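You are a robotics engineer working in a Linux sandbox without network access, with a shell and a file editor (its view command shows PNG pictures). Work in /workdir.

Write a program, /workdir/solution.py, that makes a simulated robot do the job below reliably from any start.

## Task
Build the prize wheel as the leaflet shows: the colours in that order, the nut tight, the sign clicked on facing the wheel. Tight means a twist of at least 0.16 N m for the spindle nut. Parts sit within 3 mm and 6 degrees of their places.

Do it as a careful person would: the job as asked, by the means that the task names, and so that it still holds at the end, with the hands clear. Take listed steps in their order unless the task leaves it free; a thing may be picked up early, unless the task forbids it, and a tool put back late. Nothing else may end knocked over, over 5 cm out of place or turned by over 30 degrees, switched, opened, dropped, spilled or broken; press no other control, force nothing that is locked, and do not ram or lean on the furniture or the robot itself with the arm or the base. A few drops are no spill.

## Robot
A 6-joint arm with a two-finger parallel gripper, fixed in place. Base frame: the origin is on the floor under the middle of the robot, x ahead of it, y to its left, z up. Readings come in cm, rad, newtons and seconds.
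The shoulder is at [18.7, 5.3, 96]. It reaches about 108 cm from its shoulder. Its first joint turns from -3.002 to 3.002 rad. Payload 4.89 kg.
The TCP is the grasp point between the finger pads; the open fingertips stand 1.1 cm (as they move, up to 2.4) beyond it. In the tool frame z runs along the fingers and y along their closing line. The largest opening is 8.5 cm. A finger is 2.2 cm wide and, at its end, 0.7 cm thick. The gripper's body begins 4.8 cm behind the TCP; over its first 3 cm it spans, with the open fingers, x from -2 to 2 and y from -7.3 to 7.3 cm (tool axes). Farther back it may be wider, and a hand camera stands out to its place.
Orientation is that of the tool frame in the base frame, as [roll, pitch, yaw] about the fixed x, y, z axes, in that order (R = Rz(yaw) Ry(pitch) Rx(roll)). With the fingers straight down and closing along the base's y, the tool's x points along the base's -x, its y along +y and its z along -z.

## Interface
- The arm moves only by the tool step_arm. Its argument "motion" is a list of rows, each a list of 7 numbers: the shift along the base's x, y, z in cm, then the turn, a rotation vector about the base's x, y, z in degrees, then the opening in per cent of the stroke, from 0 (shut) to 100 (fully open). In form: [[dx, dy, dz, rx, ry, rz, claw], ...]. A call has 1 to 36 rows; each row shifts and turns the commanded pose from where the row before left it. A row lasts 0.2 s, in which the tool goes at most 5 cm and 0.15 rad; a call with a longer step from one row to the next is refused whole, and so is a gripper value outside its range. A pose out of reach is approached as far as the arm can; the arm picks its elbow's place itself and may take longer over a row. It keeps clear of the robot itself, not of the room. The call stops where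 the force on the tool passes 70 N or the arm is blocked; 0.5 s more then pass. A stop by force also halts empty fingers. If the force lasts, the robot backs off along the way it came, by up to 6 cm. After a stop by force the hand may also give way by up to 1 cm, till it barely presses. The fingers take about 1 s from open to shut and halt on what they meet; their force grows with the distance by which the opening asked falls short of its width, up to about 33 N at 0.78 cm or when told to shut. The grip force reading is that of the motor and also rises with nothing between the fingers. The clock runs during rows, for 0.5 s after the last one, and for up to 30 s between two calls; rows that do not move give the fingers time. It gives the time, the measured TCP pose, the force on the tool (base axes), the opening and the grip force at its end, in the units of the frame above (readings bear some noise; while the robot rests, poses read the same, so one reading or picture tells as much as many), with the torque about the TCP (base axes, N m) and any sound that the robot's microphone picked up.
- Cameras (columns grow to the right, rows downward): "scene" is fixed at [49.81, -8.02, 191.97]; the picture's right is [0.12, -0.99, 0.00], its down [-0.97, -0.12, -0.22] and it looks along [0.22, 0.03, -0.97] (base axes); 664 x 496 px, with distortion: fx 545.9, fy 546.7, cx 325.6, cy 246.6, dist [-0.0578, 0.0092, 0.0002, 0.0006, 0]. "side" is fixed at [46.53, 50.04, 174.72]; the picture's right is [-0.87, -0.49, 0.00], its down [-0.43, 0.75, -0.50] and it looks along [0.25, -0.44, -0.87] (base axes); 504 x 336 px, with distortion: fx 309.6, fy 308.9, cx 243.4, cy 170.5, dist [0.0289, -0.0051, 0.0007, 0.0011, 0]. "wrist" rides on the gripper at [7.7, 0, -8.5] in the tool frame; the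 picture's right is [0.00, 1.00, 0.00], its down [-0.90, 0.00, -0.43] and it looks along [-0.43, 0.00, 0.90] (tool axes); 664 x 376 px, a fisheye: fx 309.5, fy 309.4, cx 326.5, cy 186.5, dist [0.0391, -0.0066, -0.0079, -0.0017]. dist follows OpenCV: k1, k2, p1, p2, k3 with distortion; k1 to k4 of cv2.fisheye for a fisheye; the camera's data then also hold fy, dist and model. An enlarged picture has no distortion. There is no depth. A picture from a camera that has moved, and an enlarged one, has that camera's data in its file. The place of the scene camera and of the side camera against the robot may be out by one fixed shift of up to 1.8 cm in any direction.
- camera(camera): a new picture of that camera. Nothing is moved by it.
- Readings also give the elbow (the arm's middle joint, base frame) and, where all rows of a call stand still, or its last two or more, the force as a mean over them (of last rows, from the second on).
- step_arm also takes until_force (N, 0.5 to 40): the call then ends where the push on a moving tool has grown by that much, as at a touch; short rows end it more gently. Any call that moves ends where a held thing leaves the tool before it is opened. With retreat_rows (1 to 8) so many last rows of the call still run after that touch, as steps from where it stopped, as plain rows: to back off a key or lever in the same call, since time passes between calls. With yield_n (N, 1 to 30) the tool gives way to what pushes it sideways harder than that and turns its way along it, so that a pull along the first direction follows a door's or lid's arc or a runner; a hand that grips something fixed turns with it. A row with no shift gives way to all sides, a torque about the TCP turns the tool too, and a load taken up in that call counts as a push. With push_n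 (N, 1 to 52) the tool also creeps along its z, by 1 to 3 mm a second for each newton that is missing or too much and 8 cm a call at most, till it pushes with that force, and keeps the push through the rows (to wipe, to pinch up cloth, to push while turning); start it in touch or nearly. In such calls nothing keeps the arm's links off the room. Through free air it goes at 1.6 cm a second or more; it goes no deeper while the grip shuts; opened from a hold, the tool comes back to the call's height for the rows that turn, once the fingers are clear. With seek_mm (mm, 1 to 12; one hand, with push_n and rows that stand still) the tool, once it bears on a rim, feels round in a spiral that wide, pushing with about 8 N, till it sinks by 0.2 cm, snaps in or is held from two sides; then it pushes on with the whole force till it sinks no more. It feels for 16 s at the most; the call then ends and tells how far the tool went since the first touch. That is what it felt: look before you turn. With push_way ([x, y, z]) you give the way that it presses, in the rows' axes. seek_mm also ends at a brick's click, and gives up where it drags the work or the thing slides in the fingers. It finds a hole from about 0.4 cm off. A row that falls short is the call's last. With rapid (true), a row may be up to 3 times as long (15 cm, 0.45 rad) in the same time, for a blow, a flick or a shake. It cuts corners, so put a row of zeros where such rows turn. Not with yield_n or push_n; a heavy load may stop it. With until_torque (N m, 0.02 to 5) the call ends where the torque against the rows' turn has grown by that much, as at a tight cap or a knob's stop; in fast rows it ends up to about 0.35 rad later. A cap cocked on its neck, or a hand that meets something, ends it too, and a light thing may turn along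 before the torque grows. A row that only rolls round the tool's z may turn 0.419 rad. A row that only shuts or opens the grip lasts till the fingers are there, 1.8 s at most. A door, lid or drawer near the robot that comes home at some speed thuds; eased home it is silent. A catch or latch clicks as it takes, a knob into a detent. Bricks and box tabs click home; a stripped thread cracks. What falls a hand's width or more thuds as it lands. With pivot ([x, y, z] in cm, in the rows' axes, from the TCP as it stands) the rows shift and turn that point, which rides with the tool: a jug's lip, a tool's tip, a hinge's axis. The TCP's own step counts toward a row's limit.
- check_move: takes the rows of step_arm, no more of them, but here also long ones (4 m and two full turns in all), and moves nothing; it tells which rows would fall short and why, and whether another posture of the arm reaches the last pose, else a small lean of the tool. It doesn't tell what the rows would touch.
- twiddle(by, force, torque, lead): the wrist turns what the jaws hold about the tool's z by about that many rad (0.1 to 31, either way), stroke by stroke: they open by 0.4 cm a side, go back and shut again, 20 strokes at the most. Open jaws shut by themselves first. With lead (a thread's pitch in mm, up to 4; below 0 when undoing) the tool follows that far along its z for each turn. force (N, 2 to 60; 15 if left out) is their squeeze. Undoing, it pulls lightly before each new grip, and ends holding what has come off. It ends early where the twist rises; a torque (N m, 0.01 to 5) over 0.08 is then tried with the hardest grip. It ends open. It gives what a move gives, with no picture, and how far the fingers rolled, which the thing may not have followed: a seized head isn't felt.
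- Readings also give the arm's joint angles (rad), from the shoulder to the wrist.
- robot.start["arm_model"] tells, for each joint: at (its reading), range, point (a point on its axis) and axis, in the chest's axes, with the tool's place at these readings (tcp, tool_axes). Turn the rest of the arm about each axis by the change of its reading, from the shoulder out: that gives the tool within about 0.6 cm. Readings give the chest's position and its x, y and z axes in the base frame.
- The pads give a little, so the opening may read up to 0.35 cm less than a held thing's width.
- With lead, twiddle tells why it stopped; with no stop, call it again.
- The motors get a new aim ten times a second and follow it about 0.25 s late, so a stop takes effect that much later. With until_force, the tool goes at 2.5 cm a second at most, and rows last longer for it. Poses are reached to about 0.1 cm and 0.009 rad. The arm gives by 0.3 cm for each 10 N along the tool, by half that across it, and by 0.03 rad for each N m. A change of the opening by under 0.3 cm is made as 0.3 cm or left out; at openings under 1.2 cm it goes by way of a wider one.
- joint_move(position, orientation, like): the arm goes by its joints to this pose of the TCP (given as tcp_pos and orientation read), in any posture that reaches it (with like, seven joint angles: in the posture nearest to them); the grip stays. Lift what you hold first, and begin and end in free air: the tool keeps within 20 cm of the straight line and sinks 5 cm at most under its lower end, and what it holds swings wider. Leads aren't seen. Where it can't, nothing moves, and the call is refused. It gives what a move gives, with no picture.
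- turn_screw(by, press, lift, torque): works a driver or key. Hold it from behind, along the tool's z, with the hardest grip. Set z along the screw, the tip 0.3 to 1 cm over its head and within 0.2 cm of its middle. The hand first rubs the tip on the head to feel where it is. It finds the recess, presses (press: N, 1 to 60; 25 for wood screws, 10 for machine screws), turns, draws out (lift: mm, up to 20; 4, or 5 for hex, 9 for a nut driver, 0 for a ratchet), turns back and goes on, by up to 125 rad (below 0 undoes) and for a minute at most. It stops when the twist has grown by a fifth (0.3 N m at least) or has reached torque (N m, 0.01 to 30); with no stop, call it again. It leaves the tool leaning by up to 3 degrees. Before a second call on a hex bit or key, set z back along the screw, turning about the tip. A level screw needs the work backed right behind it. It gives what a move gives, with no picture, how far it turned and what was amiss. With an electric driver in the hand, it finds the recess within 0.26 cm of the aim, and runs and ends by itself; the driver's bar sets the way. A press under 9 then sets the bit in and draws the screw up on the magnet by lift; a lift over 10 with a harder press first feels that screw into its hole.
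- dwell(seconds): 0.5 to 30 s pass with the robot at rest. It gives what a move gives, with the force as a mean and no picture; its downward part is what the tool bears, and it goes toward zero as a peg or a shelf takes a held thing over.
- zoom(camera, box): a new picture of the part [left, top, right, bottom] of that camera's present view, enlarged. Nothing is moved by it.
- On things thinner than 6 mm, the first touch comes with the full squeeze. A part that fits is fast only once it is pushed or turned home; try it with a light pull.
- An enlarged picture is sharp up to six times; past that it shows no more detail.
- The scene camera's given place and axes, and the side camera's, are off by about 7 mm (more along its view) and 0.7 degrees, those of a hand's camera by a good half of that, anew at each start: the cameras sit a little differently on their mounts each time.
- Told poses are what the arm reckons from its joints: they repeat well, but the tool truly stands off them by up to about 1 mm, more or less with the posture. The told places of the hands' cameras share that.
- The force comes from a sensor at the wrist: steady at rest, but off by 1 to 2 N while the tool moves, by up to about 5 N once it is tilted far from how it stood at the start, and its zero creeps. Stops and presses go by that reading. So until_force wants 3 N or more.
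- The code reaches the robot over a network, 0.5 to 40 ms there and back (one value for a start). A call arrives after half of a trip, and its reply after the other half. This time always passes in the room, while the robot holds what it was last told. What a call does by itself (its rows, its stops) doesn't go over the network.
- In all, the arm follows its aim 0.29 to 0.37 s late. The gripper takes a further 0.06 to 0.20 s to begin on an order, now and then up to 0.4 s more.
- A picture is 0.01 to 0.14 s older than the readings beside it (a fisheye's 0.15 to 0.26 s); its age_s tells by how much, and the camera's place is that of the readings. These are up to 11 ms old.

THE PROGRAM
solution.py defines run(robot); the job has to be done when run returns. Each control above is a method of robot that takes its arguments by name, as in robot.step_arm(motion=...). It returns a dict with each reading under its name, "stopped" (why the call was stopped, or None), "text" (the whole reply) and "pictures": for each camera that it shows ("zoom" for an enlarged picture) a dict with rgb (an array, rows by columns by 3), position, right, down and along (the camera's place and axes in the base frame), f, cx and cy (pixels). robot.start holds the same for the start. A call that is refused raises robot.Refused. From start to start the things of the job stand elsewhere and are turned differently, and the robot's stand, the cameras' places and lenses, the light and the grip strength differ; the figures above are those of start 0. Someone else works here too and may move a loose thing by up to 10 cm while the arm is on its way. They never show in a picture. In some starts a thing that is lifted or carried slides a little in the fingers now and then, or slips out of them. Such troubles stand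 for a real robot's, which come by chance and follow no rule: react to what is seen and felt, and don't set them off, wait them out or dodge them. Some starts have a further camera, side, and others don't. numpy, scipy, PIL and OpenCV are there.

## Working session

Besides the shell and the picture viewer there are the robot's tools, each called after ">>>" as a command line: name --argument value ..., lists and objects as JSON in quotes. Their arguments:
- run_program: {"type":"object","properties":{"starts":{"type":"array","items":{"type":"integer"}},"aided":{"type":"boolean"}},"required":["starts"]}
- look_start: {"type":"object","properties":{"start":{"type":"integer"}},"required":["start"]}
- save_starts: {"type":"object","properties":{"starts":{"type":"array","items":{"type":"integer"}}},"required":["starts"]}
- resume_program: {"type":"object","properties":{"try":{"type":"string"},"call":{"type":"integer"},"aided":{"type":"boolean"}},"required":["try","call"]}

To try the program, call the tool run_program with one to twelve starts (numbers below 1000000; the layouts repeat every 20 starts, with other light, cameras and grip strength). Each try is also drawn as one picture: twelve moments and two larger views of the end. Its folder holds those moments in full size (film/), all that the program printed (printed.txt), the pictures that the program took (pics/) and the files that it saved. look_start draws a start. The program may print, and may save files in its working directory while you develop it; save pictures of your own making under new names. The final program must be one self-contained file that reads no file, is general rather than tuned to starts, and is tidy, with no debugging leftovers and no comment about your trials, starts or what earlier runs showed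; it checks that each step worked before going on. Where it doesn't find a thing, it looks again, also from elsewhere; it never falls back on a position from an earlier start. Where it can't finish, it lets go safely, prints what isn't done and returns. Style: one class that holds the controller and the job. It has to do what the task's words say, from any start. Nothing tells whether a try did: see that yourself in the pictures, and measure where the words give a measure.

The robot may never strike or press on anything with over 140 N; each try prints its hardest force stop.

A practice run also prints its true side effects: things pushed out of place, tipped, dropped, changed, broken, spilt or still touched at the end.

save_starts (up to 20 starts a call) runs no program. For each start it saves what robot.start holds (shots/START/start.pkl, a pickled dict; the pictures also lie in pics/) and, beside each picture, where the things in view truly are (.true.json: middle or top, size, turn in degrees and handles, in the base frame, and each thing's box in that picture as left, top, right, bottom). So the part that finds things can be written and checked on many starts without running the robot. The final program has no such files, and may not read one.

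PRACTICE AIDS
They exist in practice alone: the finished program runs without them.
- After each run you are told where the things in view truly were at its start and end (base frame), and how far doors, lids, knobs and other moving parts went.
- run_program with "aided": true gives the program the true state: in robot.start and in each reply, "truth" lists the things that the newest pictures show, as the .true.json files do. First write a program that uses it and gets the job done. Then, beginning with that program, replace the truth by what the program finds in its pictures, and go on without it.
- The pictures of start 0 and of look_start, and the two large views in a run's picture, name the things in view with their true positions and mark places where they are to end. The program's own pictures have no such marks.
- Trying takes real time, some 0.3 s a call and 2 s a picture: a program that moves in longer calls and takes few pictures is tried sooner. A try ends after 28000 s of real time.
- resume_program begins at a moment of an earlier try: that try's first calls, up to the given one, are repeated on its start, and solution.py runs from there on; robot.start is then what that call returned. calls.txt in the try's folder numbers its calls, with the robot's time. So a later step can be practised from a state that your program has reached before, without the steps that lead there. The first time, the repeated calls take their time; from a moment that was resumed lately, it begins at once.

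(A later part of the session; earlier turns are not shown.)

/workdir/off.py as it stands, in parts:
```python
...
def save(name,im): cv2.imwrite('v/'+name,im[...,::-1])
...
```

>>> run_program --starts '[2011,2010,2012,2013,2014,2015,2016,2017,2018,2019]'

```text
start 2011: the program ran to its end; ended at 1015 s after 413 calls; force stops 0; side effects: none; picture: runs/056_start2011/film.png
truly, at the start (base frame, cm): prize wheel foot middle [75.9, -2.9, 78.9], turned -160.0 degrees; bearing collar middle [70.0, 47.6, 75.8], turned -143.0 degrees; spinning wheel middle [72.6, 24.8, 77.4], turned -90.0 degrees; red prize wedge middle [70.2, -36.2, 77.3], turned -90.0 degrees; white prize wedge middle [83.8, -24.2, 77.3], turned -145.0 degrees; blue prize wedge middle [60.2, -36.2, 77.3], turned -90.0 degrees; yellow prize wedge middle [81.4, -47.2, 77.3], turned 71.0 degrees; green prize wedge middle [67.8, -55.5, 76.4], turned 83.0 degrees; pink prize wedge middle [79.3, -34.4, 77.3], turned -2.0 degrees; black prize wedge middle [70.7, -24.2, 77.3], turned -94.0 degrees; orange prize wedge middle [56.2, -24.6, 77.3], turned -75.0 degrees; hub cover middle [54.2, 16.2, 76.7], turned 61.0 degrees; pointer post middle [61.3, 16.5, 80.2], turned -90.0 degrees; pointer arrow middle [56.9, -56.4, 75.6], turned 145.0 degrees; spindle nut middle [60.3, 3.2, 75.7], turned -74.0 degrees; prize wheel sign middle [93.0, 32.6, 76.0], turned -156.0 degrees
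truly, at the end (base frame, cm): prize wheel foot middle [75.9, -2.9, 78.9], turned -160.0 degrees; bearing collar middle [74.9, -0.2, 77.0], turned 173.0 degrees; spinning wheel middle [74.9, -0.2, 79.3], turned -161.0 degrees; red prize wedge middle [76.7, -5.6, 79.8], turned -161.0 degrees; white prize wedge middle [72.4, -5.2, 79.8], turned 154.0 degrees; blue prize wedge middle [69.5, -2.0, 79.8], turned 109.0 degrees; yellow prize wedge middle [69.9, 2.3, 79.8], turned 64.0 degrees; green prize wedge middle [73.0, 5.3, 79.8], turned 20.0 degrees; pink prize wedge middle [77.4, 5.0, 79.8], turned -26.0 degrees; black prize wedge middle [80.3, 1.8, 79.8], turned -71.0 degrees; orange prize wedge middle [80.0, -2.7, 79.8], turned -116.0 degrees; hub cover middle [74.9, -0.2, 80.4], turned 45.0 degrees; pointer post middle [79.2, -11.8, 80.5], turned -71.0 degrees; pointer arrow middle [78.5, -10.0, 82.8], turned -160.0 degrees; spindle nut middle [74.9, -0.2, 82.4], turned -97.0 degrees; prize wheel sign middle [79.2, -11.8, 86.4], turned -160.0 degrees
The prize wheel is built.

start 2010: the program ran to its end; ended at 1025 s after 413 calls; force stops 0; side effects: none; picture: runs/056_start2010/film.png
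truly, at the start (base frame, cm): prize wheel foot middle [66.2, -3.9, 78.9], turned -89.0 degrees; bearing collar middle [60.2, 45.8, 75.8], turned 166.0 degrees; spinning wheel middle [63.3, 24.7, 77.4], turned -90.0 degrees; red prize wedge middle [60.2, -36.2, 77.3], turned -90.0 degrees; white prize wedge middle [89.5, -36.3, 76.4], turned 108.0 degrees; blue prize wedge middle [50.2, -36.2, 77.3], turned -90.0 degrees; yellow prize wedge middle [70.2, -44.1, 77.3], turned -90.0 degrees; green prize wedge middle [60.2, -44.1, 77.3], turned -90.0 degrees; pink prize wedge middle [70.2, -36.2, 77.3], turned -90.0 degrees; black prize wedge middle [47.3, 1.4, 76.4], turned -108.0 degrees; orange prize wedge middle [47.3, -15.7, 76.4], turned 62.0 degrees; hub cover middle [45.9, 12.3, 76.5], turned -15.0 degrees; pointer post middle [52.0, 16.4, 80.2], turned -90.0 degrees; pointer arrow middle [59.7, -55.1, 75.6], turned 62.0 degrees; spindle nut middle [61.4, 40.9, 75.7], turned 178.0 degrees; prize wheel sign middle [81.4, 36.0, 76.0], turned 49.0 degrees
truly, at the end (base frame, cm): prize wheel foot middle [66.2, -3.9, 78.9], turned -89.0 degrees; bearing collar middle [63.3, -3.9, 77.0], turned 99.0 degrees; spinning wheel middle [63.3, -3.9, 79.3], turned -91.0 degrees; red prize wedge middle [69.0, -4.1, 79.8], turned -91.0 degrees; white prize wedge middle [67.3, -8.0, 79.8], turned -136.0 degrees; blue prize wedge middle [63.2, -9.5, 79.8], turned 179.0 degrees; yellow prize wedge middle [59.2, -7.9, 79.8], turned 134.0 degrees; green prize wedge middle [57.7, -3.9, 79.8], turned 89.0 degrees; pink prize wedge middle [59.4, 0.1, 79.8], turned 44.0 degrees; black prize wedge middle [63.5, 1.8, 79.8], turned -1.0 degrees; orange prize wedge middle [67.5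, 0.0, 79.8], turned -46.0 degrees; hub cover middle [63.4, -3.9, 80.4], turned -17.0 degrees; pointer post middle [75.7, -3.7, 80.5], turned -90.0 degrees; pointer arrow middle [73.8, -3.7, 82.8], turned -90.0 degrees; spindle nut middle [63.3, -3.9, 82.4], turned 92.0 degrees; prize wheel sign middle [75.7, -3.7, 86.4], turned -90.0 degrees
The prize wheel is built.

start 2012: the program ran to its end; ended at 912 s after 377 calls; force stops 0; side effects: none; picture: runs/056_start2012/film.png
truly, at the start (base frame, cm): prize wheel foot middle [59.4, -7.1, 78.9], turned -83.0 degrees; bearing collar middle [41.0, 2.9, 75.8], turned -5.0 degrees; spinning wheel middle [57.6, 18.1, 77.4], turned -90.0 degrees; red prize wedge middle [54.0, -40.9, 77.3], turned -91.0 degrees; white prize wedge middle [69.1, -32.3, 77.3], turned 171.0 degrees; blue prize wedge middle [39.2, -38.6, 77.3], turned -53.0 degrees; yellow prize wedge middle [63.9, -49.0, 77.3], turned -91.0 degrees; green prize wedge middle [43.7, -60.0, 76.4], turned 81.0 degrees; pink prize wedge middle [64.0, -41.1, 77.3], turned -91.0 degrees; black prize wedge middle [54.8, -31.4, 77.3], turned -20.0 degrees; orange prize wedge middle [40.1, -22.4, 76.4], turned 92.0 degrees; hub cover middle [55.6, 40.4, 76.0], turned -130.0 degrees; pointer post middle [46.3, 9.7, 80.2], turned -90.0 degrees; pointer arrow middle [51.0, -20.1, 75.6], turned 84.0 degrees; spindle nut middle [42.0, 12.7, 76.6], turned 47.0 degrees; prize wheel sign middle [68.0, 27.9, 78.9], turned -90.0 degrees
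truly, at the end (base frame, cm): prize wheel foot middle [59.4, -7.1, 78.9], turned -83.0 degrees; bearing collar middle [56.5, -7.5, 77.0], turned -11.0 degrees; spinning wheel middle [56.5, -7.5, 79.3], turned -84.0 degrees; red prize wedge middle [62.2, -7.0, 79.8], turned -84.0 degrees; white prize wedge middle [60.9, -11.1, 79.8], turned -129.0 degrees; blue prize wedge middle [57.1, -13.2, 79.8], turned -175.0 degrees; yellow prize wedge middle [52.9, -11.9, 79.8], turned 140.0 degrees; green prize wedge middle [51.0, -8.0, 79.8], turned 96.0 degrees; pink prize wedge middle [52.2, -3.9, 79.8], turned 51.0 degrees; black prize wedge middle [56.0, -1.8, 79.8], turned 6.0 degrees; orange prize wedge middle [60.2, -3.1, 79.8], turned -40.0 degrees; hub cover middle [56.6, -7.5, 80.4], turned -178.0 degrees; pointer post middle [68.9, -5.9, 80.5], turned -83.0 degrees; pointer arrow middle [66.9, -6.1, 82.8], turned -83.0 degrees; spindle nut middle [56.5, -7.5, 82.4], turned 7.0 degrees; prize wheel sign middle [68.8, -5.9, 86.4], turned -83.0 degrees
The prize wheel is built.

start 2013: the program ran to its end; ended at 1110 s after 459 calls; force stops 0; side effects: none; picture: runs/056_start2013/film.png
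truly, at the start (base frame, cm): prize wheel foot middle [72.7, 7.2, 78.9], turned -107.0 degrees; bearing collar middle [56.6, 51.4, 75.8], turned 158.0 degrees; spinning wheel middle [73.3, 34.7, 77.4], turned -90.0 degrees; red prize wedge middle [70.2, -26.2, 77.3], turned -90.0 degrees; white prize wedge middle [80.2, -18.3, 77.3], turned -90.0 degrees; blue prize wedge middle [71.5, -35.0, 77.3], turned -79.0 degrees; yellow prize wedge middle [81.7, -9.7, 76.4], turned -88.0 degrees; green prize wedge middle [63.8, -47.3, 76.4], turned -27.0 degrees; pink prize wedge middle [83.5, -29.2, 77.3], turned 103.0 degrees; black prize wedge middle [70.2, -18.3, 77.3], turned -90.0 degrees; orange prize wedge middle [57.0, -11.5, 76.8], turned 125.0 degrees; hub cover middle [55.1, 15.2, 76.0], turned 4.0 degrees; pointer post middle [62.0, 26.4, 80.2], turned -90.0 degrees; pointer arrow middle [55.4, -31.3, 76.5], turned -57.0 degrees; spindle nut middle [53.9, 34.3, 76.3], turned -96.0 degrees; prize wheel sign middle [90.0, 43.2, 76.0], turned -3.0 degrees
truly, at the end (base frame, cm): prize wheel foot middle [72.7, 7.2, 78.9], turned -107.0 degrees; bearing collar middle [69.9, 8.0, 77.0], turned 85.0 degrees; spinning wheel middle [70.0, 8.0, 79.3], turned -108.0 degrees; red prize wedge middle [75.4, 6.3, 79.8], turned -108.0 degrees; white prize wedge middle [72.6, 3.0, 79.8], turned -153.0 degrees; blue prize wedge middle [68.2, 2.7, 79.8], turned 162.0 degrees; yellow prize wedge middle [65.0, 5.5, 79.8], turned 117.0 degrees; green prize wedge middle [64.5, 9.8, 79.8], turned 72.0 degrees; pink prize wedge middle [67.3, 13.1, 79.8], turned 27.0 degrees; black prize wedge middle [71.7, 13.4, 79.8], turned -18.0 degrees; orange prize wedge middle [75.1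, 10.7, 79.8], turned -63.0 degrees; hub cover middle [70.0, 8.0, 80.4], turned 7.0 degrees; pointer post middle [81.8, 4.4, 80.5], turned -106.0 degrees; pointer arrow middle [80.0, 5.0, 82.8], turned -108.0 degrees; spindle nut middle [70.0, 8.0, 82.4], turned -159.0 degrees; prize wheel sign middle [81.8, 4.4, 86.4], turned -107.0 degrees
Setback: the arrow has been moved.
The prize wheel is built.

start 2014: the program ran to its end; ended at 1072 s after 425 calls; force stops 0; side effects: none; picture: runs/056_start2014/film.png
truly, at the start (base frame, cm): prize wheel foot middle [74.9, 8.5, 78.9], turned 47.0 degrees; bearing collar middle [64.0, 52.5, 75.8], turned 157.0 degrees; spinning wheel middle [73.3, 34.7, 77.4], turned -90.0 degrees; red prize wedge middle [71.0, -26.2, 77.3], turned -87.0 degrees; white prize wedge middle [84.1, -11.7, 77.0], turned 165.0 degrees; blue prize wedge middle [61.1, -26.6, 77.3], turned -87.0 degrees; yellow prize wedge middle [81.4, -35.8, 77.3], turned 72.0 degrees; green prize wedge middle [71.4, -34.1, 77.3], turned -87.0 degrees; pink prize wedge middle [83.3, -22.8, 77.3], turned 2.0 degrees; black prize wedge middle [72.3, -12.1, 77.0], turned 74.0 degrees; orange prize wedge middle [53.4, -11.4, 76.4], turned -21.0 degrees; hub cover middle [54.1, 28.9, 76.6], turned -34.0 degrees; pointer post middle [62.0, 26.4, 80.2], turned -90.0 degrees; pointer arrow middle [58.0, -38.0, 76.5], turned 47.0 degrees; spindle nut middle [57.3, 5.1, 75.7], turned 125.0 degrees; prize wheel sign middle [93.6, 36.8, 76.0], turned 165.0 degrees
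truly, at the end (base frame, cm): prize wheel foot middle [74.9, 8.4, 78.9], turned 47.0 degrees; bearing collar middle [77.0, 6.4, 77.0], turned 116.0 degrees; spinning wheel middle [77.0, 6.5, 79.3], turned 47.0 degrees; red prize wedge middle [72.8, 10.3, 79.8], turned 47.0 degrees; white prize wedge middle [76.8, 12.2, 79.8], turned 2.0 degrees; blue prize wedge middle [80.9, 10.6, 79.8], turned -43.0 degrees; yellow prize wedge middle [82.6, 6.7, 79.8], turned -88.0 degrees; green prize wedge middle [81.1, 2.6, 79.8], turned -133.0 degrees; pink prize wedge middle [77.2, 0.7, 79.8], turned -178.0 degrees; black prize wedge middle [73.1, 2.3, 79.8], turned 137.0 degrees; orange prize wedge middle [71.4, 6.3, 79.8], turned 92.0 degrees; hub cover middle [77.0, 6.4, 80.4], turned -59.0 degrees; pointer post middle [67.9, 14.9, 80.5], turned -133.0 degrees; pointer arrow middle [69.4, 13.6, 82.8], turned 47.0 degrees; spindle nut middle [77.0, 6.5, 82.4], turned 137.0 degrees; prize wheel sign middle [67.9, 14.9, 86.4], turned 47.0 degrees
Setback: the white has been moved.
The prize wheel is built.

start 2015: the program ran to its end; ended at 997 s after 408 calls; force stops 0; side effects: none; picture: runs/056_start2015/film.png
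truly, at the start (base frame, cm): prize wheel foot middle [69.6, -0.2, 78.9], turned -85.0 degrees; bearing collar middle [65.6, 13.0, 75.8], turned -98.0 degrees; spinning wheel middle [65.3, 29.0, 77.4], turned -90.0 degrees; red prize wedge middle [65.2, -31.2, 77.3], turned -90.0 degrees; white prize wedge middle [89.2, -40.0, 76.4], turned -163.0 degrees; blue prize wedge middle [55.8, -50.7, 76.4], turned -84.0 degrees; yellow prize wedge middle [75.2, -39.1, 77.3], turned -90.0 degrees; green prize wedge middle [65.2, -39.1, 77.3], turned -90.0 degrees; pink prize wedge middle [75.2, -31.2, 77.3], turned -90.0 degrees; black prize wedge middle [63.5, -17.2, 76.9], turned -139.0 degrees; orange prize wedge middle [51.0, -23.4, 77.3], turned -145.0 degrees; hub cover middle [62.4, 49.9, 76.0], turned 42.0 degrees; pointer post middle [53.9, 20.8, 80.2], turned -90.0 degrees; pointer arrow middle [58.1, -35.8, 76.5], turned -15.0 degrees; spindle nut middle [50.6, 6.3, 75.7], turned -13.0 degrees; prize wheel sign middle [85.8, 38.6, 76.0], turned -78.0 degrees
truly, at the end (base frame, cm): prize wheel foot middle [69.6, -0.2, 78.9], turned -85.0 degrees; bearing collar middle [66.7, -0.4, 77.0], turned -108.0 degrees; spinning wheel middle [66.7, -0.5, 79.3], turned -84.0 degrees; red prize wedge middle [72.4, 0.1, 79.8], turned -84.0 degrees; white prize wedge middle [71.1, -4.0, 79.8], turned -129.0 degrees; blue prize wedge middle [67.2, -6.1, 79.8], turned -174.0 degrees; yellow prize wedge middle [63.2, -4.8, 79.8], turned 141.0 degrees; green prize wedge middle [61.1, -1.1, 79.8], turned 95.0 degrees; pink prize wedge middle [62.3, 3.1, 79.8], turned 51.0 degrees; black prize wedge middle [66.1, 5.2, 79.8], turned 6.0 degrees; orange prize wedge middle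 [70.4, 4.0, 79.8], turned -39.0 degrees; hub cover middle [66.7, -0.4, 80.4], turned 23.0 degrees; pointer post middle [79.1, 0.7, 80.5], turned -85.0 degrees; pointer arrow middle [77.1, 0.5, 82.8], turned -85.0 degrees; spindle nut middle [66.7, -0.4, 82.4], turned -25.0 degrees; prize wheel sign middle [79.1, 0.7, 86.4], turned -85.0 degrees
Setback: the cover has slipped out of the fingers.
The prize wheel is built.

start 2016: the program ran to its end; ended at 980 s after 419 calls; force stops 0; side effects: none; picture: runs/056_start2016/film.png
truly, at the start (base frame, cm): prize wheel foot middle [77.0, -2.4, 78.9], turned -60.0 degrees; bearing collar middle [58.5, 25.7, 75.8], turned 160.0 degrees; spinning wheel middle [78.3, 29.7, 77.4], turned -90.0 degrees; red prize wedge middle [75.2, -31.2, 77.3], turned -90.0 degrees; white prize wedge middle [85.2, -23.3, 77.3], turned -90.0 degrees; blue prize wedge middle [65.2, -31.2, 77.3], turned -90.0 degrees; yellow prize wedge middle [100.3, -34.3, 76.4], turned 175.0 degrees; green prize wedge middle [76.8, -42.9, 77.3], turned 17.0 degrees; pink prize wedge middle [86.5, -39.2, 77.3], turned -2.0 degrees; black prize wedge middle [75.2, -23.3, 77.3], turned -90.0 degrees; orange prize wedge middle [63.6, -21.8, 77.3], turned -72.0 degrees; hub cover middle [70.2, 45.2, 76.5], turned 68.0 degrees; pointer post middle [67.0, 21.4, 80.2], turned -90.0 degrees; pointer arrow middle [62.2, -46.1, 75.9], turned -44.0 degrees; spindle nut middle [57.9, 33.3, 75.7], turned -9.0 degrees; prize wheel sign middle [96.4, 37.2, 76.0], turned -69.0 degrees
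truly, at the end (base frame, cm): prize wheel foot middle [77.0, -2.4, 78.9], turned -60.0 degrees; bearing collar middle [74.5, -3.8, 77.0], turned 143.0 degrees; spinning wheel middle [74.5, -3.8, 79.3], turned -61.0 degrees; red prize wedge middle [79.6, -1.1, 79.8], turned -60.0 degrees; white prize wedge middle [80.0, -5.4, 79.8], turned -106.0 degrees; blue prize wedge middle [77.3, -8.9, 79.8], turned -151.0 degrees; yellow prize wedge middle [73.0, -9.3, 79.8], turned 164.0 degrees; green prize wedge middle [69.6, -6.6, 79.8], turned 119.0 degrees; pink prize wedge middle [69.1, -2.3, 79.8], turned 74.0 degrees; black prize wedge middle [71.7, 1.1, 79.8], turned 29.0 degrees; orange prize wedge middle [76.1, 1.6, 79.8], turned -16.0 degrees; hub cover middle [74.5, -3.8, 80.4], turned 19.0 degrees; pointer post middle [85.3, 2.4, 80.5], turned -60.0 degrees; pointer arrow middle [83.5, 1.4, 82.8], turned -60.0 degrees; spindle nut middle [74.5, -3.8, 82.4], turned -31.0 degrees; prize wheel sign middle [85.2, 2.4, 86.4], turned -60.0 degrees
The prize wheel is built.

start 2017: the program ran to its end; ended at 1032 s after 430 calls; force stops 0; side effects: none; picture: runs/056_start2017/film.png
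truly, at the start (base frame, cm): prize wheel foot middle [62.1, -10.5, 78.9], turned -62.0 degrees; bearing collar middle [60.3, 33.7, 75.8], turned -58.0 degrees; spinning wheel middle [63.3, 14.7, 77.4], turned -90.0 degrees; red prize wedge middle [61.7, -46.3, 77.3], turned -90.0 degrees; white prize wedge middle [73.1, -29.7, 76.4], turned -10.0 degrees; blue prize wedge middle [47.3, -58.0, 77.5], turned 176.0 degrees; yellow prize wedge middle [78.2, -55.7, 77.1], turned -8.0 degrees; green prize wedge middle [64.8, -57.9, 77.3], turned -116.0 degrees; pink prize wedge middle [72.4, -43.0, 77.3], turned -173.0 degrees; black prize wedge middle [55.4, -28.7, 76.4], turned -1.0 degrees; orange prize wedge middle [51.2, -43.0, 77.3], turned 29.0 degrees; hub cover middle [53.8, 31.6, 76.0], turned -97.0 degrees; pointer post middle [52.0, 6.4, 80.2], turned -90.0 degrees; pointer arrow middle [42.5, -18.7, 75.6], turned -71.0 degrees; spindle nut middle [42.4, 12.7, 75.7], turned -134.0 degrees; prize wheel sign middle [79.8, 26.4, 76.0], turned 163.0 degrees
truly, at the end (base frame, cm): prize wheel foot middle [62.1, -10.5, 78.9], turned -62.0 degrees; bearing collar middle [59.5, -11.9, 77.0], turned -100.0 degrees; spinning wheel middle [59.5, -11.9, 79.3], turned -62.0 degrees; red prize wedge middle [64.6, -9.2, 79.8], turned -62.0 degrees; white prize wedge middle [65.0, -13.6, 79.8], turned -106.0 degrees; blue prize wedge middle [62.2, -16.9, 79.8], turned -152.0 degrees; yellow prize wedge middle [57.9, -17.3, 79.8], turned 164.0 degrees; green prize wedge middle [54.6, -14.6, 79.8], turned 118.0 degrees; pink prize wedge middle [54.1, -10.3, 79.8], turned 73.0 degrees; black prize wedge middle [56.9, -6.9, 79.8], turned 28.0 degrees; orange prize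 wedge middle [61.1, -6.4, 79.8], turned -17.0 degrees; hub cover middle [59.5, -11.9, 80.4], turned 165.0 degrees; pointer post middle [70.6, -6.1, 80.5], turned -63.0 degrees; pointer arrow middle [68.8, -7.0, 82.8], turned -63.0 degrees; spindle nut middle [59.6, -11.9, 82.4], turned -153.0 degrees; prize wheel sign middle [70.6, -6.1, 86.4], turned -64.0 degrees
The prize wheel is built.

start 2018: the program ran to its end; ended at 974 s after 407 calls; force stops 0; side effects: none; picture: runs/056_start2018/film.png
truly, at the start (base frame, cm): prize wheel foot middle [64.4, -6.1, 78.9], turned -90.0 degrees; bearing collar middle [49.5, 6.0, 75.8], turned 93.0 degrees; spinning wheel middle [63.3, 24.7, 77.4], turned -90.0 degrees; red prize wedge middle [58.3, -32.6, 77.3], turned 153.0 degrees; white prize wedge middle [75.1, -26.0, 77.5], turned -92.0 degrees; blue prize wedge middle [48.1, -21.6, 76.9], turned -167.0 degrees; yellow prize wedge middle [85.5, -31.2, 76.4], turned 56.0 degrees; green prize wedge middle [60.2, -44.1, 77.3], turned -90.0 degrees; pink prize wedge middle [70.2, -36.2, 77.3], turned -90.0 degrees; black prize wedge middle [47.3, -46.1, 77.3], turned -141.0 degrees; orange prize wedge middle [46.1, -10.3, 76.4], turned -121.0 degrees; hub cover middle [65.3, 8.3, 76.0], turned -70.0 degrees; pointer post middle [52.0, 16.4, 80.2], turned -90.0 degrees; pointer arrow middle [58.9, -51.3, 75.6], turned -103.0 degrees; spindle nut middle [44.2, -0.9, 75.7], turned 71.0 degrees; prize wheel sign middle [83.5, 36.5, 76.0], turned 33.0 degrees
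truly, at the end (base frame, cm): prize wheel foot middle [64.4, -6.1, 78.9], turned -90.0 degrees; bearing collar middle [61.5, -6.1, 77.0], turned 93.0 degrees; spinning wheel middle [61.5, -6.1, 79.3], turned -90.0 degrees; red prize wedge middle [67.3, -6.1, 79.8], turned -90.0 degrees; white prize wedge middle [65.6, -10.2, 79.8], turned -135.0 degrees; blue prize wedge middle [61.5, -11.8, 79.8], turned -180.0 degrees; yellow prize wedge middle [57.5, -10.1, 79.8], turned 135.0 degrees; green prize wedge middle [55.8, -6.1, 79.8], turned 90.0 degrees; pink prize wedge middle [57.5, -2.1, 79.8], turned 45.0 degrees; black prize wedge middle [61.5, -0.4, 79.8], turned 0.0 degrees; orange prize wedge middle [65.5, -2.0, 79.8], turned -45.0 degrees; hub cover middle [61.5, -6.1, 80.4], turned -133.0 degrees; pointer post middle [73.9, -6.0, 80.5], turned -89.0 degrees; pointer arrow middle [71.9, -6.0, 82.8], turned -89.0 degrees; spindle nut middle [61.5, -6.1, 82.4], turned 93.0 degrees; prize wheel sign middle [73.9, -6.0, 86.4], turned -90.0 degrees
The prize wheel is built.

start 2019: the program ran to its end; ended at 1134 s after 440 calls; force stops 0; side effects: none; picture: runs/056_start2019/film.png
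truly, at the start (base frame, cm): prize wheel foot middle [75.7, -8.1, 78.9], turned 149.0 degrees; bearing collar middle [54.9, 25.6, 76.7], turned 116.0 degrees; spinning wheel middle [71.9, 23.2, 77.4], turned -88.0 degrees; red prize wedge middle [70.2, -36.2, 77.3], turned -90.0 degrees; white prize wedge middle [80.2, -28.3, 77.3], turned -90.0 degrees; blue prize wedge middle [56.6, -15.2, 76.4], turned -169.0 degrees; yellow prize wedge middle [80.2, -44.1, 77.3], turned -90.0 degrees; green prize wedge middle [70.2, -27.8, 77.3], turned 89.0 degrees; pink prize wedge middle [80.2, -36.2, 77.3], turned -90.0 degrees; black prize wedge middle [60.2, -43.7, 77.3], turned -178.0 degrees; orange prize wedge middle [54.9, -29.5, 77.2], turned -180.0 degrees; hub cover middle [64.6, 38.8, 76.5], turned 35.0 degrees; pointer post middle [60.8, 14.6, 80.2], turned -88.0 degrees; pointer arrow middle [70.5, -58.4, 75.6], turned 49.0 degrees; spindle nut middle [59.0, 5.0, 75.7], turned -29.0 degrees; prize wheel sign middle [92.4, 32.8, 76.0], turned 101.0 degrees
truly, at the end (base frame, cm): prize wheel foot middle [75.7, -8.1, 78.9], turned 149.0 degrees; bearing collar middle [77.2, -5.6, 77.0], turned 83.0 degrees; spinning wheel middle [77.2, -5.6, 79.3], turned 148.0 degrees; red prize wedge middle [74.2, -10.4, 79.8], turned 148.0 degrees; white prize wedge middle [71.7, -6.9, 79.8], turned 103.0 degrees; blue prize wedge middle [72.5, -2.7, 79.8], turned 58.0 degrees; yellow prize wedge middle [75.9, -0.2, 79.8], turned 13.0 degrees; green prize wedge middle [80.2, -0.8, 79.8], turned -32.0 degrees; pink prize wedge middle [82.8, -4.4, 79.8], turned -77.0 degrees; black prize wedge middle [82.1, -8.6, 79.8], turned -122.0 degrees; orange prize wedge middle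 [78.6, -11.2, 79.8], turned -167.0 degrees; hub cover middle [77.2, -5.6, 80.4], turned -3.0 degrees; pointer post middle [70.8, -16.2, 80.5], turned -121.0 degrees; pointer arrow middle [71.8, -14.5, 82.8], turned 149.0 degrees; spindle nut middle [77.2, -5.6, 82.4], turned -32.0 degrees; prize wheel sign middle [70.8, -16.2, 86.4], turned 149.0 degrees
Setback: the blue has slipped out of the fingers.
Setback: the green has slipped out of the fingers.
The prize wheel is built.
```

```bash
cd /workdir && for d in runs/056_start*; do echo "== $d"; grep -i -E "twiddle" $d/calls.txt | cut -c1-260 | tail -4; grep -i -c -E "snap" $d/calls.txt; grep -i -E "thud|crack" $d/calls.txt | cut -c1-200; done; ls runs/056_start2011 runs/056_start2011/film; head -5 runs/056_start2011/calls.txt | cut -c1-300
```

```text
== runs/056_start2010
300 667.7 s twiddle
301 731.5 s twiddle
302 778.8 s twiddle
303 791.8 s twiddle
0
== runs/056_start2011
298 656.0 s twiddle
299 719.2 s twiddle
300 765.6 s twiddle
301 778.3 s twiddle
0
== runs/056_start2012
293 634.4 s twiddle
294 697.0 s twiddle
295 743.7 s twiddle
296 756.0 s twiddle
0
== runs/056_start2013
333 719.6 s twiddle
334 782.1 s twiddle
335 828.3 s twiddle
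336 840.5 s twiddle
0
== runs/056_start2014
311 714.8 s twiddle
312 780.1 s twiddle
313 828.5 s twiddle
314 841.4 s twiddle
0
== runs/056_start2015
311 683.1 s twiddle
312 748.2 s twiddle
313 795.5 s twiddle
314 808.6 s twiddle
0
== runs/056_start2016
321 664.9 s twiddle
322 728.7 s twiddle
323 776.0 s twiddle
324 788.4 s twiddle
0
== runs/056_start2017
318 688.1 s twiddle
319 751.1 s twiddle
320 797.6 s twiddle
321 810.3 s twiddle
0
== runs/056_start2018
294 618.8 s twiddle
295 683.7 s twiddle
296 732.3 s twiddle
297 745.0 s twiddle
0
== runs/056_start2019
326 782.4 s twiddle
327 846.8 s twiddle
328 893.3 s twiddle
329 905.6 s twiddle
0
runs/056_start2011:
calls.txt
film
film.png
pics
printed.txt
solution.py

runs/056_start2011/film:
00_0s.png
01_41s.png
02_78s.png
03_143s.png
04_184s.png
05_228s.png
06_304s.png
07_393s.png
08_500s.png
09_656s.png
10_857s.png
11_1015s.png
1 7.3 s step_arm
2 7.3 s zoom
3 7.4 s zoom
4 7.4 s zoom
5 7.5 s zoom
```

```bash
cd /workdir && cat > mont56.py <<'EOF'
import sys,glob,os
from PIL import Image, ImageDraw
run=sys.argv[1]
ds=sorted(glob.glob(f'runs/{run}_start*'))
W,H=400,300
im=Image.new('RGB',(W*4,H*((len(ds)+3)//4)))
for i,d in enumerate(ds):
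    f=sorted(glob.glob(d+'/film/11_*'))[0]
    t=Image.open(f).convert('RGB').resize((W,H))
    ImageDraw.Draw(t).text((5,5),d[-4:],fill=(255,0,0))
    im.paste(t,(W*(i%4),H*(i//4)))
im.save(f'm{run}_end.png')
W=H=320
im=Image.new('RGB',(W*6,H*((len(ds)+2)//3)))
for i,d in enumerate(ds):
    fs=sorted(glob.glob(d+'/pics/*_zoom.png'),key=lambda f:int(os.path.basename(f).split('_')[0]))[-2:]
    for k,f in enumerate(fs):
        t=Image.open(f).convert('RGB'); t.thumbnail((W,H))
        ImageDraw.Draw(t).text((5,5),d[-4:],fill=(255,0,0))
        im.paste(t,(W*(2*(i%3)+k),H*(i//3)))
im.save(f'm{run}_zoom.png')
EOF
python3 mont56.py 056
```

```text
(no output)
```

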